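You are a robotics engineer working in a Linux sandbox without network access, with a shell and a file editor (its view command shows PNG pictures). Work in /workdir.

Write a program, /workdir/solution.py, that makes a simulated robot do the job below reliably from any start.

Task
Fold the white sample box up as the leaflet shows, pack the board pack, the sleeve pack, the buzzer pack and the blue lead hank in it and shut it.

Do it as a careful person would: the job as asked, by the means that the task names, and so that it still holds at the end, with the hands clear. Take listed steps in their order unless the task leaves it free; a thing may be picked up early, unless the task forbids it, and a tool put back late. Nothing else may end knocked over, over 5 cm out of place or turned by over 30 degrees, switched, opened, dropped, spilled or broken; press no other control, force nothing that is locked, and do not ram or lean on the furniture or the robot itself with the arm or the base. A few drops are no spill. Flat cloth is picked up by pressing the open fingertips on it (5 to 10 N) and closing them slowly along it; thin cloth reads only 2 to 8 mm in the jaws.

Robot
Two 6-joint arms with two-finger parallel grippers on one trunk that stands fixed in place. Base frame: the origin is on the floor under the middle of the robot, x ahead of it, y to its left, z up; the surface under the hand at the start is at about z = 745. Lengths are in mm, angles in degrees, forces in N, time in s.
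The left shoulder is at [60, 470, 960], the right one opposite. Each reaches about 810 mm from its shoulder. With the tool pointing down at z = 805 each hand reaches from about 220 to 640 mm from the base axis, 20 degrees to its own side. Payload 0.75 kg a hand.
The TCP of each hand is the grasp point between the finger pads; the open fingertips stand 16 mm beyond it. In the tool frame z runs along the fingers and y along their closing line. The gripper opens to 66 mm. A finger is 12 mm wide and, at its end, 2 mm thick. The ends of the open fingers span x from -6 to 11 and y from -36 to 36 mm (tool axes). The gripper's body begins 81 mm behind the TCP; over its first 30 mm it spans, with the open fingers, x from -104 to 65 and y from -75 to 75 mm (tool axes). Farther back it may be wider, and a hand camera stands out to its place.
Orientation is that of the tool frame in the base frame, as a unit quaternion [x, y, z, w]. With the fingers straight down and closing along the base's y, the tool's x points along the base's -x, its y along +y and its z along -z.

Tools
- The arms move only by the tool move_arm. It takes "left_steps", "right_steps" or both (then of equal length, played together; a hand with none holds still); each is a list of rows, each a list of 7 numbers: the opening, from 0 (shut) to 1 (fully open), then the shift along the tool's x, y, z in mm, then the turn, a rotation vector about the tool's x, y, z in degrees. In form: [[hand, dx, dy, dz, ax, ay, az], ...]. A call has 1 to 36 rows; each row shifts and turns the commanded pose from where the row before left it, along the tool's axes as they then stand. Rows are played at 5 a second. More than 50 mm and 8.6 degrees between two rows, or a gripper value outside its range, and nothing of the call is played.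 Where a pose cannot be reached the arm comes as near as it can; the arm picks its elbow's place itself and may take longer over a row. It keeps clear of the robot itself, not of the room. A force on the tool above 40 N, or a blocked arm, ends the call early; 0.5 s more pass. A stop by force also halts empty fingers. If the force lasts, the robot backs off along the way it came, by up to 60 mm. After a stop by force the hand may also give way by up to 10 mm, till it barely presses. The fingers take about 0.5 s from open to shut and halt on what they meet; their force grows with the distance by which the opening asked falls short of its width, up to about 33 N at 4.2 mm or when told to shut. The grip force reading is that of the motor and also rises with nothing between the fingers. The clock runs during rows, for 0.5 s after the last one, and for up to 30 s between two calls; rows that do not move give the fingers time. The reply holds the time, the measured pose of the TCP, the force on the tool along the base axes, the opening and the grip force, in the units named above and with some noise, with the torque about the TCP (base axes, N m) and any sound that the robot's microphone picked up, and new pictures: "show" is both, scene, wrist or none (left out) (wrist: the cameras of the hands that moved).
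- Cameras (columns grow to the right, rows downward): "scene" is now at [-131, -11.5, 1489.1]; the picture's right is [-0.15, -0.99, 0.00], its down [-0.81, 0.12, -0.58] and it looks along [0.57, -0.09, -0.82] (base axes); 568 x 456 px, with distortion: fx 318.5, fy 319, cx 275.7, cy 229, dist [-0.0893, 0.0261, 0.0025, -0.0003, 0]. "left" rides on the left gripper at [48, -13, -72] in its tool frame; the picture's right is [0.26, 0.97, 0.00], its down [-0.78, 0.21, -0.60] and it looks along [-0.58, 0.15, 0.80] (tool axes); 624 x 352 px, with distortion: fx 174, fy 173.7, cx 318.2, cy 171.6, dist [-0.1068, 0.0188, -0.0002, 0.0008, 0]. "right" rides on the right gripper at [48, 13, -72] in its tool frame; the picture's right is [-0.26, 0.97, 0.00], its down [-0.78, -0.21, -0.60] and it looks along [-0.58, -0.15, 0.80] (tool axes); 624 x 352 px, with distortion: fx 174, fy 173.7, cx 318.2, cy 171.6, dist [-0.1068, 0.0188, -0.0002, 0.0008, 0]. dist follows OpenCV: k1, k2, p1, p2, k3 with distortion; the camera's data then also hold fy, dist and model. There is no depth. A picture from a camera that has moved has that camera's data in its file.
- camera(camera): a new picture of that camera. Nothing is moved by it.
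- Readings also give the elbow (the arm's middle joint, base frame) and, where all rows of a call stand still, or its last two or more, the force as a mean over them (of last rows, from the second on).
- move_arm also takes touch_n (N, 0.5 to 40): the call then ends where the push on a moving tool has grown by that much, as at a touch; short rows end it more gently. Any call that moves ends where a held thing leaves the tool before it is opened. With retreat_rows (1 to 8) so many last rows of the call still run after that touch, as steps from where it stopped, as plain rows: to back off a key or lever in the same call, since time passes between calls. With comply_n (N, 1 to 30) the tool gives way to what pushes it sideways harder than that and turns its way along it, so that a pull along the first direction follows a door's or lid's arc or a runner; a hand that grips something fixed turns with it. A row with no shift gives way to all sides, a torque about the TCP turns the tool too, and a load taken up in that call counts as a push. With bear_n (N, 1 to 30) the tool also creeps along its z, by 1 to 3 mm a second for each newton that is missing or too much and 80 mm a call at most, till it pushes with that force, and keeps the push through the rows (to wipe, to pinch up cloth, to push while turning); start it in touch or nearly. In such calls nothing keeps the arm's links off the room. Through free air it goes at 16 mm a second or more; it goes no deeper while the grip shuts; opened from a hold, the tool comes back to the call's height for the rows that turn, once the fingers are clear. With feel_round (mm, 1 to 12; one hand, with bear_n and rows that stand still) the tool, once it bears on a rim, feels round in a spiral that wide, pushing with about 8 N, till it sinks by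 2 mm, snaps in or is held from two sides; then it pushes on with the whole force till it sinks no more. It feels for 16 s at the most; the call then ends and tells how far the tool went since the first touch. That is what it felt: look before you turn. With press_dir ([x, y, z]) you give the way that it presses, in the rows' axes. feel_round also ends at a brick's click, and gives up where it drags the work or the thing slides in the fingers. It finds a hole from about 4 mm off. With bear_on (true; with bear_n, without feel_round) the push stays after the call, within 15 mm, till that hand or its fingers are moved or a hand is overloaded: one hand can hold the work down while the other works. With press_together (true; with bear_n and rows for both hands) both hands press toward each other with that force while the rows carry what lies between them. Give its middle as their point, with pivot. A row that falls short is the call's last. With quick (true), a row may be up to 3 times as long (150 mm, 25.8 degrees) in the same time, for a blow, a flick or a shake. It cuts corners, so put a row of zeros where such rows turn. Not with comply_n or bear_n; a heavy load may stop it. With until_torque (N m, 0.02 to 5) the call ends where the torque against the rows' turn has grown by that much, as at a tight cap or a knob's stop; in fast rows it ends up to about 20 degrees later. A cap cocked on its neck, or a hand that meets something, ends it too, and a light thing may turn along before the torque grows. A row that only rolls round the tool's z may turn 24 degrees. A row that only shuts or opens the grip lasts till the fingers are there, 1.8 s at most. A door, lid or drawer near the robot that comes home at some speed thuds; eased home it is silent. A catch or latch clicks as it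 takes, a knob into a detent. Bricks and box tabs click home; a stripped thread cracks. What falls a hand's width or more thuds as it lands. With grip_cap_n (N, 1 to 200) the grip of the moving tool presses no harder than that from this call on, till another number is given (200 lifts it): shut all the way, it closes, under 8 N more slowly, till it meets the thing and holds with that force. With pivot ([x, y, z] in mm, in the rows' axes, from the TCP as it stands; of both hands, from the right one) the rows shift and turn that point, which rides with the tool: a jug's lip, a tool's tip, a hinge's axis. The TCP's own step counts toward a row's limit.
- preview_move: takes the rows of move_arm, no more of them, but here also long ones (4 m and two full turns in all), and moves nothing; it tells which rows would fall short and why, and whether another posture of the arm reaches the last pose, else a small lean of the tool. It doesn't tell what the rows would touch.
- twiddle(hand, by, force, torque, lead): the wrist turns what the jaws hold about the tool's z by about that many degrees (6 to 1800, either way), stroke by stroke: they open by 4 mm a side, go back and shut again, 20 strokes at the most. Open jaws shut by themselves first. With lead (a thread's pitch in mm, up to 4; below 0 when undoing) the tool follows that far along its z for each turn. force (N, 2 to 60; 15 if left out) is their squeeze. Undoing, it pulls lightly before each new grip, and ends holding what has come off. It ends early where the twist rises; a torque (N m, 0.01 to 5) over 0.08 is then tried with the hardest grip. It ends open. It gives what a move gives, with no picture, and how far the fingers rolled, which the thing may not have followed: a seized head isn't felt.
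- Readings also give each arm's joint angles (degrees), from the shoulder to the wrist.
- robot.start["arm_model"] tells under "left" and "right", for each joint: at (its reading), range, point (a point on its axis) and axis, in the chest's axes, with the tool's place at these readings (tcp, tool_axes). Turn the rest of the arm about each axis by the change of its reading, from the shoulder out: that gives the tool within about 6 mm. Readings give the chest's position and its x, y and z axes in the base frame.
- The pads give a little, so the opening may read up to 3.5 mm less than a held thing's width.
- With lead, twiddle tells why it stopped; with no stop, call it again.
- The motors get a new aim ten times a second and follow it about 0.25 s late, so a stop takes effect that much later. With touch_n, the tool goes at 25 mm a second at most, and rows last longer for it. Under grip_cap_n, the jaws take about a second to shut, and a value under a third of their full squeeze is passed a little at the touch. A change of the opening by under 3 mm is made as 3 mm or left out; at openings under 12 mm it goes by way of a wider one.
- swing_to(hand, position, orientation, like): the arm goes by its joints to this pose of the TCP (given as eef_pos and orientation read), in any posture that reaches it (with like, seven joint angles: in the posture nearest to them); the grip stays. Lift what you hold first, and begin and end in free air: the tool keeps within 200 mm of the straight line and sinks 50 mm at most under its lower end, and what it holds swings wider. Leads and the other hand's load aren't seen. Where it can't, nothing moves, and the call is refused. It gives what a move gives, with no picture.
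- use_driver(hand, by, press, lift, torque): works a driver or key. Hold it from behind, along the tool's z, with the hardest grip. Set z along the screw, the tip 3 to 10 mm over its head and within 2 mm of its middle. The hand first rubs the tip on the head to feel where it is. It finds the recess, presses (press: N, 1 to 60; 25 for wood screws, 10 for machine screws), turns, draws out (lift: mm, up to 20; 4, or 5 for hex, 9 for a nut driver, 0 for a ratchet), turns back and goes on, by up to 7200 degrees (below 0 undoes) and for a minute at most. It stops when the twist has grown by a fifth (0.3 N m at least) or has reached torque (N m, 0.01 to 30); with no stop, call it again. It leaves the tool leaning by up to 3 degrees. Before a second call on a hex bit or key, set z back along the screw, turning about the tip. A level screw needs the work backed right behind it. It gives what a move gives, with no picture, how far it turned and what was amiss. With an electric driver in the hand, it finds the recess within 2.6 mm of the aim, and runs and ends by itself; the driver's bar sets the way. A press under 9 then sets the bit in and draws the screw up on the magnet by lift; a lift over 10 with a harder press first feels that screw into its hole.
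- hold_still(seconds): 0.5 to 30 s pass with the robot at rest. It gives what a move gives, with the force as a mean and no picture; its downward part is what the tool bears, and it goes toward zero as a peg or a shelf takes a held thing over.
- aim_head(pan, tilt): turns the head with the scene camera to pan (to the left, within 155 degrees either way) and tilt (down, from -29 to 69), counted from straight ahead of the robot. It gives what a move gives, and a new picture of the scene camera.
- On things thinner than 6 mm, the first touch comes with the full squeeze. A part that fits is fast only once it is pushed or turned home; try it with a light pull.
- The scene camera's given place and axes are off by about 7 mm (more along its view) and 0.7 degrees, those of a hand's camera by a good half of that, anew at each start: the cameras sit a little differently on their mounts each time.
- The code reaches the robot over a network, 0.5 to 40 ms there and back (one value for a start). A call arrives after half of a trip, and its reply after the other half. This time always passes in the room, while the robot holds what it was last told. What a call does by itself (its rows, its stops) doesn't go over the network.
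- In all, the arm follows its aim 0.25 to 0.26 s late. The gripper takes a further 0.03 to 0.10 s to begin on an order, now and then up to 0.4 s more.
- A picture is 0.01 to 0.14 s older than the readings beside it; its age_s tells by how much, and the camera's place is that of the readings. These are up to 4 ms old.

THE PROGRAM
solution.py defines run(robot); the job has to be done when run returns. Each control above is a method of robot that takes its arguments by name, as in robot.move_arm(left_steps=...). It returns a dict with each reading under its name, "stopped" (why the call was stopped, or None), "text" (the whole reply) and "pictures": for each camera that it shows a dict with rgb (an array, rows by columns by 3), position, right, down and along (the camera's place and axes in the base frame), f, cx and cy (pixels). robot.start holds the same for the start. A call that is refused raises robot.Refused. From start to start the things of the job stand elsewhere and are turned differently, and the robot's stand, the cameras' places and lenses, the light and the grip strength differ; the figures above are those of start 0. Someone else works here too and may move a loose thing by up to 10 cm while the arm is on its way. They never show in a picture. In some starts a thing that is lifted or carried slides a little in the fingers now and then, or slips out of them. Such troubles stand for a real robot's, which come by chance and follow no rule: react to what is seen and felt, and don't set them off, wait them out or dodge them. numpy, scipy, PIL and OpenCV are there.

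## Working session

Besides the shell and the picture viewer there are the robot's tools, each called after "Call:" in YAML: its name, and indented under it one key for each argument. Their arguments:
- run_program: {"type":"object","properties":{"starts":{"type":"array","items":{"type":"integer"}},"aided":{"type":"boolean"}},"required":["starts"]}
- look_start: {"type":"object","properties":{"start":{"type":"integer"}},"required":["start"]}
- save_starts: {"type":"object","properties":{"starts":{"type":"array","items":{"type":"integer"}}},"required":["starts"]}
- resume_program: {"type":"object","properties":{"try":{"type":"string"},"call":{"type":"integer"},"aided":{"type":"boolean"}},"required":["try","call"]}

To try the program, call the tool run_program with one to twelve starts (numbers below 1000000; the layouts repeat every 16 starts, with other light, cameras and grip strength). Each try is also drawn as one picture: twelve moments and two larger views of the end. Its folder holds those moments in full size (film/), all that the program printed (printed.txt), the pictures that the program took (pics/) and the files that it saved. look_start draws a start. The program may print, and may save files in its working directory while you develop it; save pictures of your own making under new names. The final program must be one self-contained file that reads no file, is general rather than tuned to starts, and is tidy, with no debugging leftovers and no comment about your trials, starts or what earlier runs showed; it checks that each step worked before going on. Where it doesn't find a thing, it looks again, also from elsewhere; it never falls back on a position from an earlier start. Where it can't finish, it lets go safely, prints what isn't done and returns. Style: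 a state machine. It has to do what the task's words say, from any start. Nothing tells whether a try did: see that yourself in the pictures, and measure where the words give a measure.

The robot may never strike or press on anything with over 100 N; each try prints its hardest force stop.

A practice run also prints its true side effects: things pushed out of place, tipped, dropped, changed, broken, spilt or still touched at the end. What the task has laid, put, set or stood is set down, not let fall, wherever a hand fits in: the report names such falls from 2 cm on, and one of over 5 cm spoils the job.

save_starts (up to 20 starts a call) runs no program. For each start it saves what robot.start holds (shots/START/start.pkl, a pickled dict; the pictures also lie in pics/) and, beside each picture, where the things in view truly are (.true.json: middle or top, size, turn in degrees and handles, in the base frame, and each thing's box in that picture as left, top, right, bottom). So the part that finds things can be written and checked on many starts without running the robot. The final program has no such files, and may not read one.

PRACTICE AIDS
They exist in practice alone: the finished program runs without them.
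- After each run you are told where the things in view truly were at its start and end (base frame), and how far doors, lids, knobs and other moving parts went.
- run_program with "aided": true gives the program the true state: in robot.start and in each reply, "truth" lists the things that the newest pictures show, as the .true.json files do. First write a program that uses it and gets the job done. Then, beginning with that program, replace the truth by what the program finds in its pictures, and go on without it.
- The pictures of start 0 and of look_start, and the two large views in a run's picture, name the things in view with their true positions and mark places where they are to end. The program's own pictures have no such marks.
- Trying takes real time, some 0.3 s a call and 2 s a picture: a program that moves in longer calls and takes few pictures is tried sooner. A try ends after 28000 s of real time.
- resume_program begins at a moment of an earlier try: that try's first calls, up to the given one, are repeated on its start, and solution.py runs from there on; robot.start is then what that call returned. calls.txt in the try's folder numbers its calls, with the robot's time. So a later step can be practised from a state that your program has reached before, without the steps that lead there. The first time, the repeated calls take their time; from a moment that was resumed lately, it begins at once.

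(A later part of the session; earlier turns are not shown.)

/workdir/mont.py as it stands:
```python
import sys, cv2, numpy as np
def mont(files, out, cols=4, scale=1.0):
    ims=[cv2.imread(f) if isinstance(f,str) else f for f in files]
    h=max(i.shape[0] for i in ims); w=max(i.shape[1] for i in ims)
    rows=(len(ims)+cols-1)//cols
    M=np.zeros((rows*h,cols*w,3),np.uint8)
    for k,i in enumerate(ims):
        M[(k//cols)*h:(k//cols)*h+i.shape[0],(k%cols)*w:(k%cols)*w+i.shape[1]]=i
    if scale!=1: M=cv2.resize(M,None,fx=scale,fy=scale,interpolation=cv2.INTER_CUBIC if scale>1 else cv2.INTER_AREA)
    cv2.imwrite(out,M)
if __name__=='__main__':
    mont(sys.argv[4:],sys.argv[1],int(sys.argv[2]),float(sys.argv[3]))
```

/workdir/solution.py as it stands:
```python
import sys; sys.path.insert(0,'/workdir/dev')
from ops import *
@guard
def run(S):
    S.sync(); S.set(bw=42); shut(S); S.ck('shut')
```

```bash
cd /workdir && cat dev/ops.py
```

```text
from h import *
def hold(S,a,X,Y,z,y,F=15,opening=40,height=110):
    S.travel(a,S.W(X,Y,14),S.T(z,y=y),opening=opening,height=height)
    S.move(a,Way(S.W(X,Y,5)),Way(push=V(0,0,-F)),pace=4)
def lift(S,a,h=25):
    p=a.where(); S.move(a,Way(p,push=0),Way(p+EZ*h),pace=10)
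def slide(S,a,x,y,yaw,F=8):
    """a presses on the box"""
    b=S.belief['box'].copy(); p,R=a.pose(a.goal.q); p=p+R@TIP; Q=rz(rad(yaw)-b[2]); to=V(x,y,0)+Q@(p-V(b[0],b[1],0))
    S.move(a,Way(push=V(0,0,-F)+.35*F*unit(to-p)),Way(to,Q@R),Way(push=V(0,0,-F)),pace=10,swing=3); S.rep(a,'slid')
    if isinstance(S,Dry): S.belief.x[S.belief.at['box'][:3]]=x,y,rad(yaw)
    S.look('scene'); S.sync()
def duo(S,a,st,o,**k):
    """the other hand counters the level part of the push"""
    g=o.goal; S.play({a:st,o:[g._replace(push=V(*(-.5*s.push[:2]),g.push[2])) for s in st]},**k)
def side(S,s,over=132,al=.25,be=.3,Y=10,wait=20):
    L,R=(S.left,S.right)[::s]; W=S.W; M=S.M
    A=S.T((-s*al,-s*be,-1),y=(-s,0,0)); FT=V(-6,-33,16)
    S.travel(L,W(s*147,Y,12),A,tip=FT,opening=66)
    S.move(L,Way(W(s*146,Y,0)),Way(push=V(0,0,-4)),tip=FT,pace=4); S.rep(L,'down'); z0=S.B(L.where(FT))[2]
    P=lambda a,r=51.5,d=0: W(s*(86.5+r*np.cos(a)+d*np.sin(a)),Y,z0+r*np.sin(a)-d*np.cos(a))
    F=lambda a,N,T: M@V(-s*(N*np.cos(a)+T*np.sin(a)),0,T*np.cos(a)-N*np.sin(a))
    duo(S,L,L.line([Way(W(s*146,Y,z0),push=V(0,0,-1)),Way(P(0)),Way(push=F(0,3,-1)),Way(push=F(0,6,-1))],FT,pace=4),R); S.rep(L,'edge')
    duo(S,L,L.line([Way(P(a),push=F(a,6,min(1,a*4))) for a in rad(np.arange(2,29,4.3))],FT),R); S.rep(L,'lift')
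    duo(S,L,L.line([Way(P(rad(25),56),push=0),Way(W(s*146,Y,14)),Way(W(s*145,Y,z0+3))],FT,pace=6),R); S.rep(L,'let')
    FT=FT-V(0,0,9)
    st=L.line([Way(P(rad(12)))],FT,pace=4)
    st+=L.line([Way(P(a),push=F(a,3*np.cos(a),1)) for a in rad(np.arange(15,51,7))],FT,start=st[-1])
    FT=FT+V(0,0,9)
    st+=L.line([Way(P(rad(70),38,1.5),push=F(rad(70),0,1.5))],FT,pace=5,start=st[-1])
    FT=V(-6,-15,16)
    st+=L.line([Way(P(rad(70),38,1.5),opening=30)],FT,pace=10,start=st[-1])
    st+=L.line([Way(P(a,38,1.5),push=F(a,0,2)) for a in rad(np.linspace(80,over,7))],FT,start=st[-1])
    duo(S,L,st,R); S.rep(L,'over')
    S.robot.hold_still(seconds=wait); S.rep(L,'held')
    duo(S,L,L.line([Way(P(a,38,1.5),push=0) for a in rad(np.linspace(over,68,6))]+[Way(W(s*108,Y,75))],FT),R); S.rep(L,'free')
    S.set(**{'rs' if s>0 else 'ls':80})
def ear(S,s,e,over=147,wait=12):
    L=S.left; W=S.W; name=('l','r')[s>0]+('f','b')[e>0]+'e'
    def ways(flip,angles):
        out=[]
        for a in rad(angles):
            d=S.M@V(-s*np.sin(a),e*np.cos(a),0); out.append(Way(W(86.5*s,75.8*e,28)+d*(32 if flip<0 else 43),tool(-EZ,x=flip*d)))
        return out
    for flip in (-1,1):
        try:
            w=ways(flip,np.linspace(0,over,20)); st=L.line(w,start=L.goal._replace(q=S.best(L,w[0].point,w[0].axes)),swing=8); break
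        except Trouble: pass
    else: raise Trouble('no flip')
    w0=ways(flip,[-8])[0]; S.travel(L,w0.point,w0.axes,opening=56,height=75)
    S.move(L,Way(opening=0),Way(),Way(),Way(),*w,swing=8)
    S.robot.hold_still(seconds=wait); S.rep(L,name+' held'); S.set(**{name:85})
    S.move(L,*ways(flip,np.linspace(over,88,9)),Way(opening=20),Way(),Way(),Way(ways(flip,[88])[0].point+EZ*45),swing=8); S.sync()

class Pinch:
    def __init__(s,S,a,c,u,r,be=0.,flip=1):
        s.S,s.a,s.r,s.flip=S,a,r,flip; s.c=S.W(*c,3); s.u=S.M@V(*u,0); s.ax=np.cross(s.u,EZ)
        away=s.ax*np.sign(s.ax@(s.c-shoulder(a.hand)))
        s.R0=tool(-EZ+be*away,y=flip*s.u); s.cx=-6*np.sign(s.R0[2,0]) if be>.05 else 0
    def tip(s,w): return V(s.cx,-s.flip*w/2,16)
    def R(s,phi): return turn(s.ax*rad(phi))@s.R0
    def steps(s,rows,pace=5):
        """rows: d,z,phi,w,asked opening,down force[,inward force]"""
        st=[]
        for d,z,phi,w,o,F,*H in rows:
            st+=s.a.line([Way(s.c-s.u*d+EZ*(z+2*np.sin(rad(max(0,phi)))),s.R(phi),o,V(0,0,-F)-s.u*sum(H))],s.tip(w),pace=pace,swing=6.5,start=st[-1] if st else None)
        return st
    def go(s,rows,msg,pace=5,**k): s.S.play({s.a:s.steps(rows,pace)},**k); s.S.rep(s.a,msg)
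    def w(s,d,phi,h=0): return d*np.cos(rad(phi))+np.sqrt(s.r**2-min(s.r,d*np.sin(rad(phi))+h)**2)
    def d(s,w,phi,h=0): return min(np.arange(-8,30,.2),key=lambda d:abs(s.w(d,phi,h)-w))
    def rebase(s,d):
        p=s.a.where(s.tip(s.a.opening)); e=p+s.u*d-s.c; e[2]=0; s.c=s.c+e; return e
def fold(S,a,c,u,r,be,flip,N=11,F=17,over=137,wait=25,end=82,D=2,strokes=3):
    H=2
    def again(phi,h,d2,F):
        w=a.opening; d=P.d(w,phi,h); P.rebase(d); print('d',d)
        return [(d,1,phi,w+2,w+3,0),(d,5,phi,w+3,w+3,0),(min(d,d2-3),6,phi,66,66,0),(d2-3,6,-2,66,66,0),(d2,5,-2,66,66,0),(d2,0,-2,66,66,0),(d2,0,-2,66,66,F)]
    for k in range(5):
        P=Pinch(S,a,c,u,r,be,flip); d=66-r-4
        S.travel(a,P.c-P.u*d+EZ*12,P.R(-2.6),tip=P.tip(66),opening=66,height=70 if k==0 else 12)
        P.go([(d,0,-2.6,66,66,0),(d,0,-2.6,66,66,F)]+[(d+x,0,-2.6,62,r-3,F,H) for x in (0,1,1,1,1,1,1)],'squeeze',pace=4,grip_cap_n=N)
        d=P.d(a.opening,0); P.rebase(d); ph=(-2,-1.2,0,2,5,9,13,17,21)
        P.go([(d+D*(i+1)/len(ph),0,p,P.w(d,p),r-3,F,H) for i,p in enumerate(ph)],'one')
        if a.opening<r-1.5 and not isinstance(S,Dry):
            P.go([(d,2,21,r,r,0),(d,14,10,66,66,0)],'failed'); S.sync(); continue
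        h=r*np.sin(rad(7)); d=66-r-3
        P.go(again(21,0,d,F)+[(d+x,0,-2,P.w(d,0,h),r-3,F,H) for x in (0,1,1,1,1,1)],'squeeze',pace=8,grip_cap_n=8)
        d=P.d(a.opening,0,h); P.rebase(d); ph=np.linspace(1,52,11)
        P.go([(d+D*(i+1)/len(ph),0,p,P.w(d,p,h),r-10,F,H) for i,p in enumerate(ph)],'two',pace=8)
        if a.opening>r-8 or isinstance(S,Dry): break
        P.go([(d,3,52,r,r,0),(d,14,10,66,66,0)],'failed'); S.sync()
    d=10
    P.go(again(52,h,d,7),'back',pace=8)
    P.go([(2+(d-2)*w/66,0,0,w,w-3,7) for w in np.linspace(60,3,10)]+[(2,0,0,3,0,7)]*2,'close',pace=8,grip_cap_n=25)
    P.rebase(2)
    P.go([(2,0,over-90,3,0,7)],'over')
    S.robot.hold_still(seconds=wait); S.rep(a,'held')
    e=end-90
    P.go([(2,0,e,3,0,4),(6,3,e,20,20,0),(6,3,e,20,20,0),(6,65,0,30,30,0)],'free',pace=15,grip_cap_n=200); S.look('scene'); S.sync()

def carry(S,a,x,y,yaw):
    """a grips the box"""
    b=S.belief['box'].copy(); p,R=a.pose(a.goal.q); p=p+R@TIP; Q=rz(rad(yaw)-b[2]); to=V(x,y,0)+Q@(p-V(b[0],b[1],0))
    S.move(a,Way(to,Q@R),pace=12,swing=3,show='scene'); S.rep(a,'carried')
    if isinstance(S,Dry): S.belief.x[S.belief.at['box'][:3]]=x,y,rad(yaw)
    S.sync()
def path(a,rows,pace=10,swing=5):
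    st=[]
    for p,R,o,F,tip in rows: st+=a.line([Way(p,R,o,F)],tip,pace,swing,st[-1] if st else None)
    return st

def overfold(S,s,over=153,wait=22,flip=None,be=.1):
    L=S.left; W=S.W; r=36; flip=flip or s
    P=lambda a:W(s*(86.5+r*np.cos(rad(a))+1.5*np.sin(rad(a))),10,1.5+r*np.sin(rad(a))-1.5*np.cos(rad(a)))
    F=lambda a,T:S.M@V(-s*T*np.sin(rad(a)),0,T*np.cos(rad(a)))
    g=np.arcsin((S.B(P(over))[2]-3)/68)
    A=lambda g:S.T((s*np.sin(g),-be,-np.cos(g)),y=(flip*s,0,0)); tip=V(0,33*flip,16)
    S.travel(L,W(s*122,10,30),A(0),tip=tip,opening=66,height=70)
    S.move(L,Way(P(70)),*[Way(P(a),A(g*min(1,(a-70)/50)),push=F(a,a/35)) for a in range(80,131,10)],Way(P(140),push=F(140,5)),Way(P(over),push=F(160,9)),Way(push=F(165,14)),Way(),Way(),tip=tip,pace=6); S.rep(L,'over')
    S.robot.hold_still(seconds=wait); S.rep(L,'held')
    S.move(L,*[Way(P(a),push=0) for a in range(150,79,-10)],Way(W(s*110,10,80),A(0)),tip=tip,pace=10,show='scene'); S.rep(L,'free'); S.sync()
    S.set(**{'rs' if s>0 else 'ls':90})
def front(S,X=10):
    L,R,b=S.left,S.right,S.belief; W=S.W
    p,A=L.pose(L.goal.q); p=p+A@TIP
    lean=lambda g:S.T((0,np.sin(rad(g)),-np.cos(rad(g))),x=(-1,0,0))
    S.travel(R,W(-10,-200,14),lean(40),opening=0,height=70)
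    S.move(L,Way(p+EZ*30,turn(S.M@EX*rad(-5))@A),pace=8)
    S.move(R,Way(W(-10,-182,10)),pace=8); S.rep(R,'under')
    S.play({R:R.line([Way(W(-10,-170,18)),Way(W(-5,-150,30))],pace=4),L:L.line([Way(p,A)],pace=4)}); S.rep(R,'ramp')
    S.move(R,Way(W(0,-125,36)),Way(W(10,-105,40)),Way(W(10,-83,40),push=S.M@V(0,3,0)),pace=8); S.rep(R,'up')
    S.move(R,Way(W(10,-200,40),push=0),Way(W(10,-300,80))); carry(S,L,385,25,0)
def roll(S,X=10):
    L,R,b=S.left,S.right,S.belief; W=S.W
    lean=lambda g:S.T((0,np.sin(rad(g)),-np.cos(rad(g))),x=(-1,0,0))
    S.move(R,Way(W(X,-160,40)),Way(W(X,-125,30)),Way(W(X,-83,40)),pace=10); S.rep(R,'again')
    def at(th,r,g,w,F=4):
        t=rad(th); n=V(0,np.cos(t),-np.sin(t))
        return W(X,-76+r*np.sin(t),52+r*np.cos(t))-S.M@n*4.5,lean(g),w,S.M@n*F,V(0,w/2,16)
    S.play({R:path(R,[at(0,15,40,0),at(15,30,40,0),at(35,36,30,0),at(60,36,20,20),at(75,36,12,40),at(90,36,8,50)],8)}); S.rep(R,'over')
    S.play({R:path(R,[at(105,36,4,50,5),at(120,36,0,47,6),at(135,36,0,40,7)],8)}); S.rep(R,'down')
    S.play({R:path(R,[at(150,36,0,30,5),at(165,36,0,20,2),(W(X,-75.8,17),lean(0),0,0,TIP)]+[(None,None,0,0,TIP)]*3,8)}); S.rep(R,'pinch')

def frame(S,name,pitch=0,**ang):
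    b=S.belief; a=b['creases'].copy()
    for k,v in ang.items(): a[CREASES.index(k.replace('_',' '))]=rad(v)
    R,t=panel_frames(b['box'],a)[name]; Q=turn(S.M@EX*rad(pitch)); c=S.W(0,-80.5,0)
    return Q@R,c+Q@(t-c)
def on(F,p,z,x,**k): return Way(F[0]@V(*p)+F[1],F[0]@tool(V(*z),x=V(*x)),**k)
def both(S,a,wa,o,wo,**k):
    A,B=a.line(wa,**k),o.line(wo,**k); n=max(len(A),len(B))
    f=lambda L:[L[int(np.ceil((i+1)*len(L)/n))-1] for i in range(n)]
    S.play({a:f(A),o:f(B)})
def front_grip(S,pitch=0,X=0,z=20,**k): return on(frame(S,'floor',pitch),(X,-75.7,z),(.2,0,-1),(-1,0,0),**k)
def wing(S,s,back,lid,P=20,over=155,cone=20,wait=15,r=31):
    L=S.left; name=('left','right')[s>0]+'_wing'; c=rad(cone); z=V(-s*np.sin(c),-np.cos(c),0)
    w=lambda a,d=0,**k:on(frame(S,name.replace('_',' '),P,back=back,lid=lid,**{name:a}),V(s*(82+r),242,0)-z*d,z,(-s,0,0),**k)
    S.set(bw=back,lid=lid); w0=w(0,50); S.travel(L,w0.point,w0.axes,opening=66,height=240); S.move(S.right,*[front_grip(S,p) for p in np.linspace(0,P,6)])
    S.move(L,w(0),show='wrist'); S.rep(L,'at wing')
    S.move(L,Way(opening=0),*[Way()]*5,*[w(a) for a in np.linspace(0,over,22)],swing=8,show='both'); S.rep(L,'twisted')
    S.robot.hold_still(seconds=wait); S.rep(L,'held'); S.set(**{name[0]+'w':90})
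    S.move(L,*[w(a) for a in np.linspace(over,90,9)],Way(opening=30),Way(),Way(),Way(),w(90,60),swing=8,show='scene'); S.rep(L,'free'); S.move(S.right,*[front_grip(S,p) for p in np.linspace(P,0,6)])

def lidpush(S,be,la,F=0,FA=0,back=0):
    b,a=rad(be),rad(be+la); H=V(79+51.2*np.cos(b),1.5+51.2*np.sin(b)); d=V(np.cos(a),np.sin(a)); n=V(d[1],-d[0])
    A=V(79+32*np.cos(b)+1.5*np.sin(b),1.5+32*np.sin(b)-1.5*np.cos(b))
    s=min(np.arange(40,70,.25),key=lambda s:abs(norm(H+d*s+1.5*n-A)-66)); B=H+d*s+1.5*n
    g=max(rad(28),np.arctan2(A[0]-B[0],B[1]-A[1])); z=V(-np.cos(g),-np.sin(g)); c=B+33*V(np.sin(g),-np.cos(g))-z*back
    return Way(S.W(0,*c),S.T((0,*z),x=(-1,0,0)),66,S.M@V(0,*(-n*F-V(FA,0))))
def shut(S):
    L,R,b=S.left,S.right,S.belief; W=S.W
    lean=lambda g:S.T((0,np.sin(rad(g)),-np.cos(rad(g))),x=(-1,0,0))
    S.move(R,Way(opening=30),Way(),Way(),Way(W(0,-76,75)),Way(W(0,-100,60),lean(45),0),Way(),Way(W(0,-90,44)),Way(W(0,-82,44)),pace=10); S.rep(R,'stop')
    w=lidpush(S,42,13,back=70); S.travel(L,V(*w.point[:2],TABLE+240)+S.M@V(0,60,0),w.axes,opening=66,height=240)
    S.move(L,Way(w.point+S.M@V(0,60,0)),w,lidpush(S,42,13,back=5),free=True); S.rep(L,'behind')
    S.move(L,*[lidpush(S,42+48*k,13+22*k,2*k) for k in np.linspace(0,1,12)],show='both'); S.rep(L,'35')
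    S.move(L,*[lidpush(S,90,l,3,1.5) for l in np.linspace(35,60,8)],show='both'); S.rep(L,'60')
    S.move(R,Way(W(0,-125,44)),Way(W(0,-125,112)),pace=15,show='both'); S.rep(R,'before flap')
    def flap(la,ab,r,F):
        a=rad(90+la); h=V(79+148*np.cos(a),52.7+148*np.sin(a)); d=V(np.cos(rad(ab)),np.sin(rad(ab))); n=V(d[1],-d[0])
        return Way(W(0,*(h+d*r+3*n)),push=S.M@V(0,*(-n*F)))
    S.move(R,*[flap(60,ab,r,F) for ab,r,F in ((200,34,0),(215,32,1),(230,30,2),(245,28,3),(258,27,3))],pace=6,show='both'); S.rep(R,'flap')
    K=np.linspace(0,1,10)
    both(S,L,[lidpush(S,90,60+20*k,3,3) for k in K],R,[flap(60+20*k,258+20*min(1,1.5*k),27-11*k,3) for k in K]); S.look('scene'); S.look('right'); S.rep(R,'tucked')
    S.move(R,Way(W(0,-95,70),push=0),Way(W(0,-90,105),lean(10)),Way(W(0,-64,92)),pace=10,show='both'); S.rep(R,'above')
    both(S,L,[lidpush(S,90,80+10*k,2,3) for k in K],R,[Way(W(0,-62-3*k,80-26*k),push=V(0,0,-3-2*k)) for k in K]); S.look('scene'); S.rep(R,'down')
    S.robot.hold_still(seconds=25); S.rep(R,'held')
    S.move(L,lidpush(S,90,90),lidpush(S,90,90,back=60),pace=10); S.rep(L,'left off')
    S.move(R,Way(push=0),Way(W(0,-66,120)),pace=10,show='both'); S.rep(R,'off')
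    S.robot.hold_still(seconds=20); S.look('scene'); S.rep(R,'end')
```

```bash
cd /workdir && cat dev/h.py
```

```text
# dev harness: executes src/*, adds checkpoints and truth printing
import sys,pickle,glob,json,os,time,traceback,types
sys.path.insert(0,'/workdir/dev'); sys.path.insert(0,'/workdir')
for _f in sorted(glob.glob('/workdir/src/*.py')): exec(compile(open(_f).read(),_f,'exec'))
from mont import mont
np.set_printoptions(precision=1,suppress=True,linewidth=220)
TN={'left side':'ls','right side':'rs','left front ear':'lfe','right front ear':'rfe','left back ear':'lbe','right back ear':'rbe','front wall':'fw','wall top':'top','inner wall':'in','back wall':'bw','lid':'lid','left lid wing':'lw','right lid wing':'rw','lid flap':'flap'}
class Spy:
    """wraps robot: counts calls, keeps the truth"""
    def __init__(s,robot): s._r=robot; s.start=robot.start; s.n=0; s.truth={}; s.Refused=robot.Refused; s.t=0; s.fresh=set(); s.took(robot.start)
    def took(s,r):
        s.last=r; s.t=r.get('time',s.t); s.fresh=set()
        for t in r.get('truth',[]) or []:
            k=t['name'].replace('white sample box','').strip() or 'box'; s.truth[k]=t; s.fresh.add(k)
        if r.get('heard'): print('   HEARD',s.n,r['heard'])
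        return r
    def __getattr__(s,k):
        f=getattr(s._r,k)
        def g(**a):
            r=f(**{k:v for k,v in a.items() if v is not None}); s.n+=1; return s.took(r)
        return g
def state(spy,tag=''):
    b=spy.truth.get('box',{})
    print(f'{tag}| box',b.get('centre'),b.get('yaw'),b.get('tilt'),' '.join(f"{TN.get(k,k)}{'' if k in spy.fresh else '?'}={t['now']:.1f}" for k,t in spy.truth.items() if abs(t.get('now',0))>.35))
def truebox(spy):
    G={'right side':(86.5,0),'left side':(-86.5,0),'back wall':(0,79),'front wall':(0,-79),'box':(0,0)}; T=spy.truth
    ks=[k for k in G if k in spy.fresh]
    if len(ks)<3: ks=[k for k in G if k in T]
    A=np.array([G[k] for k in ks],float); B=np.array([T[k].get('pivot',T[k]['centre'])[:2] for k in ks])
    a=(A-A.mean(0))@[1,1j]; b=(B-B.mean(0))@[1,1j]; y=np.angle((b*a.conj()).sum())
    return np.r_[B.mean(0)-rz(y)[:2,:2]@A.mean(0),y]
def dump(o):
    if isinstance(o,Step): return ('Step',tuple(o))
    return o
def checkpoint(rig,name,extra=None):
    spy=rig.robot; r=spy.hold_still(seconds=.5)
    st=dict(name=name,key=(r['time'],*r['left_eef_pos'],*r['right_eef_pos']),x=rig.belief.x,cov=rig.belief.cov,n=spy.n,truth=spy.truth,extra=extra,
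            arms={h:dict(goal=tuple(a.goal),lean=a.lean,command=a.command,doubt=a.doubt) for h,a in rig.arms.items()})
    with open('ck.pkl','ab') as f: pickle.dump(st,f)
    print(f'== checkpoint {name}: call {spy.n} t={r["time"]}')
def restore(rig):
    spy=rig.robot; r=spy.start
    if r['time']==0: return None,None
    key=V(r['time'],*r['left_eef_pos'],*r['right_eef_pos'])
    for f in sorted(glob.glob('/workdir/runs/*/ck.pkl'))[::-1]:
        with open(f,'rb') as fh:
            try:
                while 1:
                    st=pickle.load(fh); d=np.abs(V(*st['key'])-key)
                    if d[0]<.06 and d[1:].max()<.8: break
            except EOFError: continue
        rig.belief.x[:len(st['x'])]=st['x']; rig.belief.cov[:len(st['x']),:len(st['x'])]=st['cov']; spy.n=st['n']; spy.truth={**st['truth'],**spy.truth}
        for h,a in rig.arms.items():
            d=st['arms'][h]; a.goal=Step(*d['goal']); a.lean,a.command,a.doubt=d['lean'],d['command'],d['doubt']
        print('resumed',f,st['name']); return st['name'],st['extra']
    raise SystemExit('no checkpoint')
def overlay(b,v,x=None,sc=2,full=False):
    x=b.x if x is None else x
    im=cv2.resize(v.rgb[...,::-1],None,fx=sc,fy=sc,interpolation=cv2.INTER_CUBIC)
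    faces,pick,uv,n=b.contour(v,x)
    P=lambda p:tuple(int(round(a*sc+(sc-1)/2)) for a in p)
    if full:
        for p in v.project(b.camera(v,x),b.rim(x,faces)): cv2.circle(im,P(p),0,(255,0,0),-1)
    if len(pick):
        off,found=b.find_edges(v,uv,n,2.5)
        for p,o,f in zip(uv,off,found): cv2.circle(im,P(p),1,(0,200,0) if f and abs(o)<1.2 else (0,0,255),-1)
    return im
def loadview(f,q=None):
    c=json.load(open(f[:-3]+'json')); c['rgb']=cv2.imread(f)[...,::-1].copy(); return View(f.split('_')[-1][:-4],c,q)
class Lab(Rig):
    """experiments in the box frame"""
    def __init__(s,robot):
        super().__init__(Spy(robot)); s.at,s.mem=restore(s); s.mem=s.mem or {}
    def ck(s,name): checkpoint(s,name,s.mem)
    @property
    def M(s): return rz(s.belief['box'][2])
    def W(s,*p): b=s.belief['box']; return V(b[0],b[1],TABLE+b[3])+s.M@V(*p)
    def B(s,p): return s.M.T@(p-s.W(0,0,0))
    def T(s,z,x=None,y=None): return s.M@tool(V(*z),None if x is None else V(*x),None if y is None else V(*y))
    def rep(s,a,msg=''):
        F=V(*s.robot.last.get(a.hand+'_contact_force',[0,0,0]))
        print(f'[{s.robot.n}] {msg} {a.hand[0]} at',s.B(a.where(a.goal.tip)),'lag',s.M.T@a.lag(),'F',F.round(),'o',a.opening,s.robot.last.get(a.hand+'_gripper_force'),end=' '); state(s.robot)
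    def sync(s):
        """take the box's movement from the truth"""
        t=truebox(s.robot)
        if 'tb' in s.mem: s.belief.x[s.belief.at['box'][:3]]+=t-s.mem['tb']
        s.mem['tb']=t
    def best(s,a,point,axes,tip=TIP):
        qs=[a.solve(point,axes,tip,near) for near in (a.goal.q*[1,1,1,0,0,0]+[0,0,0,0,1,0],)]
        if qs[0] is None: raise Trouble(f'no reach {a.hand} {point}')
        return qs[0]
    def travel(s,a,point,axes,tip=TIP,opening=None,height=110):
        here=a.where(); st=[]
        if here[2]<TABLE+height-5: up=V(*here[:2],TABLE+height); st=a.line([Way(up,a.eased(up,a.pose()[1]),push=0)])
        top=V(*point[:2],max(point[2],TABLE+height))
        st+=a.swing(s.best(a,top,a.eased(top,axes,tip),tip),opening,st[-1] if st else None,TABLE+height)
        st+=a.line([Way(point,axes)],tip,start=st[-1]); s.play({a:st},free=True)
    def park(s,a): s.travel(a,V(330,SIDE[a.hand]*380,1000),DOWN)
    def calib(s,a,views):
        for k,(t,z,x,h) in enumerate(views):
            R=s.T(z,x=x); d=R@unit(V(-.15,0,1)); p=s.W(*t,0)+d*h/d[2]-R@V(48,0,-72)
            s.travel(a,p,R,TCP,JAW,height=60); v=s.look(a.hand); b=s.belief
            fits=[]
            for roll in ((-4,0,4) if k==0 else (0,)):
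                x0=b.x.copy(); x0[b.at[a.hand+' joints'][3]]+=rad(roll); fits.append(b.fit(v,x0))
            f=max(fits,key=lambda f:f[2])
            if f[2]>50: b.adopt(f)
            print(a.hand,f[2:],deg(b[a.hand+' joints']),b[a.hand+' mount'][:3],b['box'][[0,1,3]],'lag',a.lag())
def guard(f):
    def run(robot):
        try: f(Lab(robot))
        except Trouble as e: print('TROUBLE',e); traceback.print_exc(limit=-3,file=sys.stdout)
    return run

# ---- dry runs
from scipy.spatial import cKDTree
def _box(x,y,z,d=9):
    g=[np.linspace(a,b,max(2,int((b-a)/d)+1)) for a,b in (x,y,z)]; P=np.stack(np.meshgrid(*g,indexing='ij'),-1)
    m=np.ones(P.shape[:3],bool); m[1:-1,1:-1,1:-1]=False; return P[m]
def hand_points(hand,opening):
    o=opening/2; F=[]
    for z in np.arange(16,-82,-6.):
        k=min(1,(16-z)/66); x0,x1=-6-42*k,6+(8 if z<-35 else 0); t=2+24*k
        for s in (1,-1): F+=[(x,s*(o+y),z) for x in np.linspace(x0,x1,5) for y in (0,t)]
    cy=-13*SIDE[hand]
    return dict(finger=np.array(F),rail=_box((-35,15),(-78,78),(-107,-81)),cam=_box((38,65),(cy-14,cy+14),(-96,-70)),mount=_box((-104,-35),(-25,25),(-135,-81)),body=_box((-35,15),(-25,25),(-215,-107)))
def card_points(b):
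    P={}
    for k,(R,t) in b.frames().items():
        o=PANELS[k][3]; g=np.stack(np.meshgrid(np.arange(o[:,0].min(),o[:,0].max(),5),np.arange(o[:,1].min(),o[:,1].max(),5)),-1).reshape(-1,2)
        g=np.r_[g[[cv2.pointPolygonTest(o.astype('f4'),tuple(p),False)>=0 for p in g.tolist()]],RIM[RIM_PANEL==list(PANELS).index(k)][:,:2]]
        P[k]=np.c_[g,0*g[:,0]]@R.T+t
    return P
LEAF=555
def clearances(rig,plans):
    n=max(map(len,plans.values())); CP=card_points(rig.belief); names=np.concatenate([[k]*len(p) for k,p in CP.items()]); T=cKDTree(np.vstack(list(CP.values()))); worst={}
    def note(k,d): worst[k]=min(worst.get(k,1e9),d)
    for i in sorted(set(range(0,n,2))|{n-1}):
        cl={}
        for h,a in rig.arms.items():
            st=plans[a][min(i,len(plans[a])-1)] if a in plans else a.goal; p,R=a.pose(st.q)
            cl[h]={k:P@R.T+p for k,P in hand_points(h,st.opening).items()}
            _,_,O,_=chain(h,st.q); fore=O[3]+np.linspace(0,1,12)[:,None]*(O[2]-O[3]); cl[h]['fore']=np.vstack([fore+30*d for d in np.r_[np.eye(3),-np.eye(3)]])
            if a in plans:
                m=np.minimum(st.q-LOW,HIGH-st.q); note(f'{h[0]} q{m.argmin()} limit',deg(m.min())*3); note(f'{h[0]} elbow',(deg(st.q[2])-12)*1.5); note(f'{h[0]} wrist sing',abs(deg(st.q[4]))*1.5)
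                for k,P in cl[h].items():
                    if k!='finger':
                        d,j=T.query(P); note(f'{h[0]} {k}-{names[j[d.argmin()]]}',d.min()); note(f'{h[0]} {k}-table',P[:,2].min()-TABLE)
                    note(f'{h[0]} {k}-leaflet',(LEAF+.3*(P[:,2]-TABLE)-P[:,0]).min())
                    note(f'{h[0]} {k}-platform',np.maximum(P[:,0]-170,P[:,2]-833).min())
        Tr=cKDTree(np.vstack(list(cl['right'].values()))); nr=np.concatenate([[k]*len(p) for k,p in cl['right'].items()])
        for k,P in cl['left'].items(): d,j=Tr.query(P); note(f'l {k}-r {nr[j[d.argmin()]]}',d.min())
    return {k:round(float(v)) for k,v in worst.items() if v<15}
class DrySpy:
    def __init__(s,start): s.start=start; s.n=0; s.truth={}; s.fresh=set(); s.last={}; s.Refused=Exception
    def __getattr__(s,k): return lambda **a:{}
class Dry(Lab):
    def __init__(s,run,name):
        d=sorted(glob.glob(f'/workdir/runs/{run}*'))[-1]; st=None
        with open(d+'/ck.pkl','rb') as fh:
            while st is None or st['name']!=name: st=pickle.load(fh)
        Rig.__init__(s,DrySpy(pickle.load(open('/workdir/shots/0/start.pkl','rb')))); s.at,s.mem=name,st['extra'] or {}
        s.belief.x[:len(st['x'])]=st['x']
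        for h,a in s.arms.items(): a.goal=Step(*st['arms'][h]['goal']); a.q=a.goal.q
        for k,t in st['truth'].items():
            if 'now' in t: s.belief.x[s.belief.crease({'front wall':'front','wall top':'top','inner wall':'inner','back wall':'back'}.get(k,k.replace('lid wing','wing').replace('lid flap','flap')))]=rad(t['now'])
    def play(s,plans,**k):
        c=clearances(s,plans); fr=[f for f in traceback.extract_stack() if f.filename.endswith(('solution.py','ops.py'))]
        if c: print('  line',[f.lineno for f in fr],c)
        for a,st in plans.items(): a.goal=st[-1]; a.q=a.goal.q; a.opening=min(66,2*abs(a.goal.tip[1])) or a.goal.opening
    def look(s,n): pass
    def rep(s,*a): pass
    def sync(s): pass
    def ck(s,n): print('ck',n)
def _set(s,**k):
    N=dict(ls='left side',rs='right side',lfe='left front ear',rfe='right front ear',lbe='left back ear',rbe='right back ear',fw='front',top='top',inn='inner',bw='back',lid='lid',flap='flap',lw='left wing',rw='right wing')
    for a,v in k.items(): s.belief.x[s.belief.crease(N[a])]=rad(v)
Lab.set=_set
def guard(f):
    def run(robot):
        try: f(robot if isinstance(robot,Lab) else Lab(robot))
        except Trouble as e: print('TROUBLE',e); print([(os.path.basename(t.filename),t.lineno) for t in traceback.extract_tb(sys.exc_info()[2])])
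    return run
```

```bash
cd /workdir && cat src/a_base.py src/b_model.py
```

```text
from collections import namedtuple

import numpy as np
import cv2
from scipy.ndimage import map_coordinates
from scipy.spatial.transform import Rotation

rad, deg, norm = np.radians, np.degrees, np.linalg.norm
TABLE = 745.0


class Trouble(Exception):
    """A step did not come off."""


# ---------------------------------------------------------------- geometry

def V(*a):
    return np.array(a, float)


EX, EY, EZ = np.eye(3)


def unit(v):
    return np.asarray(v, float) / norm(v)


def turn(v):
    """Rotation matrix of a rotation vector."""
    return cv2.Rodrigues(np.asarray(v, float))[0]


def rotvec(R):
    return Rotation.from_matrix(R).as_rotvec()


def ry(a):
    c, s = np.cos(a), np.sin(a)
    return np.array([[c, 0, s], [0, 1, 0], [-s, 0, c]])


def rz(a):
    c, s = np.cos(a), np.sin(a)
    return np.array([[c, -s, 0], [s, c, 0], [0, 0, 1]])


def wrap(a):
    return (a + np.pi) % (2 * np.pi) - np.pi


def tool(z, x=None, y=None):
    """Tool axes with the fingers along z and the x or y axis as near as may be to the one given."""
    z = unit(z)
    x = unit(np.cross(y, z)) if x is None else unit(x - z * (z @ x))
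    return np.c_[x, np.cross(z, x), z]


DOWN = tool(-EZ, x=-EX)

# ---------------------------------------------------------------- arm kinematics

SIDE = {'left': 1, 'right': -1}
UPPER, CRANK, FORE, HAND = np.hypot(300, 60), np.arctan2(60, 300), 300.0, 199.7
LOW = rad([-173, -102, 6, -172, -103, -172])
HIGH = rad([173, 68, 170, 172, 124, 172])


def shoulder(hand):
    return V(60, 470 * SIDE[hand], 960)


def chain(hand, q):
    """TCP, tool axes, and a point and the direction of each joint's axis."""
    s, o = SIDE[hand], shoulder(hand)
    R0 = rz(-s * q[0])
    elbow = o + (R0 @ ry(q[1] + CRANK))[:, 2] * UPPER
    R1 = R0 @ ry(q[1] + q[2])
    wrist = elbow + R1[:, 2] * FORE
    R2 = R1 @ rz(-s * q[3])
    R = R2 @ ry(q[4]) @ rz(-s * q[5])
    points = np.array([o, o, elbow, wrist, wrist, wrist])
    axes = np.array([-s * EZ, R0[:, 1], R0[:, 1], -s * R1[:, 2], R2[:, 1], -s * R[:, 2]])
    return wrist + R[:, 2] * HAND, R, points, axes


def forward(hand, q):
    return chain(hand, q)[:2]


def inverse(hand, p, R, near):
    """The joint angles nearest to `near` for a pose, or None if it is too far off."""
    s = SIDE[hand]
    w = p - R[:, 2] * HAND - shoulder(hand)
    r = np.hypot(w[0], w[1])
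    d = np.hypot(r, w[2])
    if not 50 < d < UPPER + FORE - 0.5:
        return None
    az, slope = np.arctan2(w[1], w[0]), np.arctan2(r, w[2])
    q1 = slope - np.arccos((UPPER ** 2 + d * d - FORE ** 2) / (2 * UPPER * d)) - CRANK
    q2 = slope + np.arccos((FORE ** 2 + d * d - UPPER ** 2) / (2 * FORE * d)) - q1
    M = (rz(az) @ ry(q1 + q2)).T @ R
    q4 = np.arccos(np.clip(M[2, 2], -1, 1))
    q3, q5 = np.arctan2(M[1, 2], M[0, 2]), np.arctan2(M[2, 1], -M[2, 0])
    both = [V(-s * az, q1, q2, wrap(-s * q3 + k * np.pi), (1 - 2 * k) * q4, wrap(-s * q5 + k * np.pi))
            for k in (0, 1)]
    return min(both, key=lambda q: np.abs(q - near).sum())


def read_joints(reply, hand):
    q = rad(np.delete(np.array(reply[hand + '_joint angles'], float), 2))
    R = Rotation.from_quat(reply[hand + '_orientation']).as_matrix()
    finer = inverse(hand, V(*reply[hand + '_eef_pos']), R, q)
    return finer if finer is not None and np.abs(finer - q).max() < rad(0.3) else q


# ---------------------------------------------------------------- the box

CARD = 3.0


def both_halves(half):
    half = np.array(half, float)
    return np.r_[half, half[::-1] * [-1, 1]]


def make_panels():
    """name: (parent, point of the crease, its axis, outline), on the flat blank.

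    The blank's origin is the middle of its floor, its x points to the right side, its y to the lid.
    """
    panels = {
        'floor': (None, None, None, both_halves([(86.5, -79), (86.5, 79)])),
        'front': ('floor', (0, -79), -EX, both_halves([(86.7, -130.2), (86.7, -79)])),
        'top': ('front', (0, -130.2), -EX, both_halves([(84.2, -136.9), (84.2, -130.2)])),
        'inner': ('top', (0, -136.9), -EX, both_halves(
            [(30, -187.5), (31, -190.5), (64, -190.5), (65, -187.5), (81.5, -187.5), (84.2, -136.9)])),
        'back': ('floor', (0, 79), EX, both_halves([(86.7, 79), (86.7, 130.2)])),
        'lid': ('back', (0, 130.2), EX, both_halves([(82, 130.2), (82, 278.2)])),
        'flap': ('lid', (0, 278.2), EX, both_halves([(77, 278.2), (66, 320.4)])),
    }
    side = np.array([(86.5, -75.8), (138, -75.8), (138, 75.8), (86.5, 75.8)])
    wing = np.array([(82, 136.3), (91, 138.3), (99, 143.4), (107, 152), (116, 165.5), (125, 183), (125, 254.8),
                     (82, 271.5)])
    for s, name in ((1, 'right'), (-1, 'left')):
        panels[name + ' side'] = ('floor', (86.5 * s, 0), -s * EY, (side * [s, 1])[::s])
        for e, end, far in ((1, 'back', 134.3), (-1, 'front', 136.6)):
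            ear = np.array([(90, 75.8), (136, 75.8), (136, far - 20.3), (126, far), (90, far)])
            panels[f'{name} {end} ear'] = (name + ' side', (0, 75.8 * e), e * EX, (ear * [s, e])[::s * e])
        panels[name + ' wing'] = ('lid', (82 * s, 0), -s * EY, (wing * [s, 1])[::s])
    return panels


PANELS = make_panels()
CREASES = [name for name in PANELS if name != 'floor']


def outline_points(step=4.0):
    """Points along all panels' outlines: panel number, place, and the way the outline runs there."""
    rows = []
    for k, panel in enumerate(PANELS.values()):
        for a, b in zip(panel[3], np.roll(panel[3], -1, 0)):
            n = max(1, int(norm(b - a) / step))
            rows += [(k, *(a + (b - a) * (i + 0.5) / n), *unit(b - a), norm(b - a)) for i in range(n)]
    rows = np.array(rows)
    zero = np.zeros(len(rows))
    return rows[:, 0].astype(int), np.c_[rows[:, 1:3], zero], np.c_[rows[:, 3:5], zero], rows[:, 5] > 6


RIM_PANEL, RIM, RIM_WAY, RIM_LONG = outline_points()


def panel_frames(place, angles):
    """For each panel the (R, t) that takes its middle plane from the flat blank into the base frame."""
    R = turn(V(place[4], place[5], 0)) @ rz(place[2])
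    frames = {'floor': (R, V(place[0], place[1], TABLE + CARD / 2 + place[3]))}
    for name, angle in zip(CREASES, angles):
        parent, point, axis, _ = PANELS[name]
        R, t = frames[parent]
        Q, c = turn(axis * angle), V(*point, 0)
        frames[name] = (R @ Q, t + R @ (c - Q @ c))
    return frames


# ---------------------------------------------------------------- pictures

class View:
    """A picture, with the camera's pose as the robot reads it."""

    def __init__(self, name, picture, q=None):
        self.name, self.q = name, q
        self.rgb = np.asarray(picture['rgb'])
        self.height, self.width = self.rgb.shape[:2]
        self.place = V(*picture['position'])
        u, _, vt = np.linalg.svd(np.c_[picture['right'], picture['down'], picture['along']])
        self.axes = u @ vt
        self.focal = V(picture['f'], picture.get('fy', picture['f']))
        self.centre = V(picture['cx'], picture['cy'])
        self.dist = V(*picture.get('dist', np.zeros(5)))
        smooth = cv2.GaussianBlur(self.rgb.astype(np.float32), (0, 0), 0.7)
        flat = smooth.reshape(-1, 3)
        blue = flat[:, 2]
        self.image = smooth / np.maximum(np.median(flat[blue >= np.percentile(blue, 98)], 0), 1)

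    def project(self, pose, points):
        c = (points - pose[0]) @ pose[1]
        z = np.maximum(c[..., 2], 0.3 * np.hypot(c[..., 0], c[..., 1]) + 1e-6)
        x, y = c[..., 0] / z, c[..., 1] / z
        k1, k2, p1, p2, k3 = self.dist
        r2 = x * x + y * y
        g = 1 + r2 * (k1 + r2 * (k2 + r2 * k3))
        u = x * g + 2 * p1 * x * y + p2 * (r2 + 2 * x * x)
        v = y * g + p1 * (r2 + 2 * y * y) + 2 * p2 * x * y
        return np.stack([u, v], -1) * self.focal + self.centre

    def holds(self, uv, margin=3):
        return ((uv[..., 0] > margin) & (uv[..., 0] < self.width - 1 - margin)
                & (uv[..., 1] > margin) & (uv[..., 1] < self.height - 1 - margin))

    def colours(self, uv):
        return np.stack([map_coordinates(self.image[..., k], [uv[..., 1], uv[..., 0]], order=1, mode='nearest')
                         for k in range(3)], -1)


def brownness(c):
    return (c[..., 0] - c[..., 2]) / (c[..., 0] + c[..., 2] + 0.03)


# ---------------------------------------------------------------- what is known of arms, cameras and box

class Belief:
    """A Gaussian over the joints' reading errors, the cameras' mounts, the box's place and its creases.

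    It is refined by fitting the box's outline to pictures.
    """

    def __init__(self):
        spreads = {'box': [30, 30, rad(10), 0.3, 1e-4, 1e-4], 'creases': [1e-4] * len(CREASES),
                   'scene mount': [6] * 3 + [rad(0.7)] * 3, 'scene glare': [0.3],
                   'jitter': [0.4] * 3 + [rad(0.1)] * 3}
        for hand in SIDE:
            spreads[hand + ' joints'] = rad([1, 0.6, 0.6, 3, 1.5, 2])
            spreads[hand + ' mount'] = [3.5] * 3 + [rad(0.35)] * 3
            spreads[hand + ' glare'] = [0.3]
        self.at, n = {}, 0
        for key, s in spreads.items():
            self.at[key] = np.arange(n, n + len(s))
            n += len(s)
        self.spreads = spreads
        self.x = np.zeros(n)
        self.cov = np.diag(np.concatenate(list(spreads.values())) ** 2)

    def __getitem__(self, key):
        return self.x[self.at[key]]

    def suppose(self, index, value, spread):
        """Forget some entries and start them anew."""
        self.x[index] = value
        self.cov[index, :] = self.cov[:, index] = 0
        self.cov[index, index] = np.square(spread)

    def crease(self, name):
        return self.at['creases'][CREASES.index(name)]

    def angle(self, name):
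        return deg(self.x[self.crease(name)])

    def frames(self, x=None):
        x = self.x if x is None else x
        return panel_frames(x[self.at['box']], x[self.at['creases']])

    def camera(self, view, x=None):
        """Where a view's camera truly was."""
        x = self.x if x is None else x
        p, R = view.place, view.axes
        if view.q is not None:
            p0, R0 = forward(view.name, view.q)
            p1, R1 = forward(view.name, view.q + x[self.at[view.name + ' joints']])
            p, R = p1 + R1 @ R0.T @ (p - p0), R1 @ R0.T @ R
        m = x[self.at[view.name + ' mount']] + x[self.at['jitter']]
        return p + R @ m[:3], R @ turn(m[3:])

    def rim(self, x, faces, pick=slice(None), along=0.0):
        R, t = map(np.array, zip(*self.frames(x).values()))
        k = RIM_PANEL[pick]
        local = RIM[pick] + RIM_WAY[pick] * along + faces[k, None] * EZ * CARD / 2
        return np.einsum('nij,nj->ni', R[k], local) + t[k]

    def contour(self, view, x):
        """The outline points that lie on the box's silhouette, their pixels and outward normals."""
        pose = self.camera(view, x)
        faces = V(*[np.sign(R[:, 2] @ (pose[0] - t)) for R, t in self.frames(x).values()])
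        points = self.rim(x, faces)
        uv = view.project(pose, points)
        way = view.project(pose, self.rim(x, faces, along=0.5)) - uv
        normal = np.c_[-way[:, 1], way[:, 0]] * faces[RIM_PANEL, None] / (norm(way, axis=1)[:, None] + 1e-9)
        mask = np.zeros((view.height, view.width), np.uint8)
        for k in range(len(PANELS)):
            cv2.fillPoly(mask, [np.round(uv[RIM_PANEL == k].clip(-3000, 3000) * 8).astype(np.int32)], 1, shift=3)
        mask = cv2.morphologyEx(mask, cv2.MORPH_CLOSE, np.ones((5, 5), np.uint8))
        d = points - pose[0]
        keep = RIM_LONG & view.holds(uv) & (d @ pose[1][:, 2] > 0.42 * norm(d, axis=1))
        for out in (2.5, 5):
            probe = np.round(uv + out * normal).astype(int).clip(0, [view.width - 1, view.height - 1])
            keep &= mask[probe[:, 1], probe[:, 0]] == 0
        pick = np.flatnonzero(keep)
        return faces, pick, uv[pick], normal[pick]

    def slopes(self, view, x, free, faces, pick, normal):
        """How far each contour point moves along its normal with each free entry."""
        def pixels(y):
            return (view.project(self.camera(view, y), self.rim(y, faces, pick)) * normal).sum(1) \
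                + y[self.at[view.name + ' glare'][0]]
        base, J = pixels(x), np.zeros((len(pick), len(x)))
        for i in free:
            y = x.copy()
            y[i] += 1e-4
            J[:, i] = (pixels(y) - base) / 1e-4
        return J

    @staticmethod
    def find_edges(view, uv, normal, reach):
        """Along each normal, how far off the step from card to table lies, and whether there is one."""
        s = np.arange(-reach - 3.5, reach + 3.6, 0.5)
        c = view.colours(uv[:, None] + s[None, :, None] * normal[:, None])
        white, brown = c[..., 2] - 0.45 * c[..., 0], brownness(c)
        step = white[:, 5:-9] - white[:, 9:-5]
        inside, outside = slice(0, -14), slice(14, None)
        fits = ((brown[:, outside] > 0.14) & (brown[:, outside] - brown[:, inside] > 0.1)
                & (np.abs(brown[:, inside]) < 0.16) & (c[:, inside, 1] > 0.33))
        score = step * fits / (1 + (s[7:-7] / (reach + 1)) ** 2)
        i, k = np.arange(len(uv)), score.argmax(1).clip(1, step.shape[1] - 2)
        a, b, d = step[i, k - 1], step[i, k], step[i, k + 1]
        found = (score[i, k] > 0.04) & (b >= a) & (b >= d)
        return s[k + 7] + 0.25 * (a - d) / np.minimum(a - 2 * b + d, -1e-9), found

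    def fit(self, view, start=None, reaches=(16, 16, 8, 8, 4, 4, 2.5, 2.5)):
        """The belief after a view: (mean, covariance, contour points that fit, contour points in all)."""
        x = self.x.copy() if start is None else start.copy()
        cov, good, pick = self.cov, 0, []
        keys = ['box', 'creases', 'jitter'] + [k for k in self.at if k.startswith(view.name)]
        free = [i for k in keys for i in self.at[k] if self.cov[i, i] > 1e-7]
        prior = np.linalg.inv(self.cov)
        for reach in reaches:
            faces, pick, uv, normal = self.contour(view, x)
            if len(pick) < 5:
                break
            off, found = self.find_edges(view, uv, normal, reach)
            off = off - x[self.at[view.name + ' glare'][0]]
            J = self.slopes(view, x, free, faces, pick, normal)
            scale, dx = max(0.5, reach / 5), np.zeros(len(x))
            for _ in range(5):
                w = found / (1 + ((off - J @ dx) / scale) ** 2) ** (2 if reach < 5 else 1) / (2 * scale) ** 2
                cov = np.linalg.inv(prior + J.T @ (J * w[:, None]))
                dx = cov @ (J.T @ (w * off) + prior @ (self.x - x))
            x = x + dx
            good = int((found & (np.abs(off - J @ dx) < 1)).sum())
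        return x, cov, good, len(pick)

    def adopt(self, fit):
        self.x, self.cov = fit[0].copy(), (fit[1] + fit[1].T) / 2
        self.suppose(self.at['jitter'], 0, self.spreads['jitter'])
```

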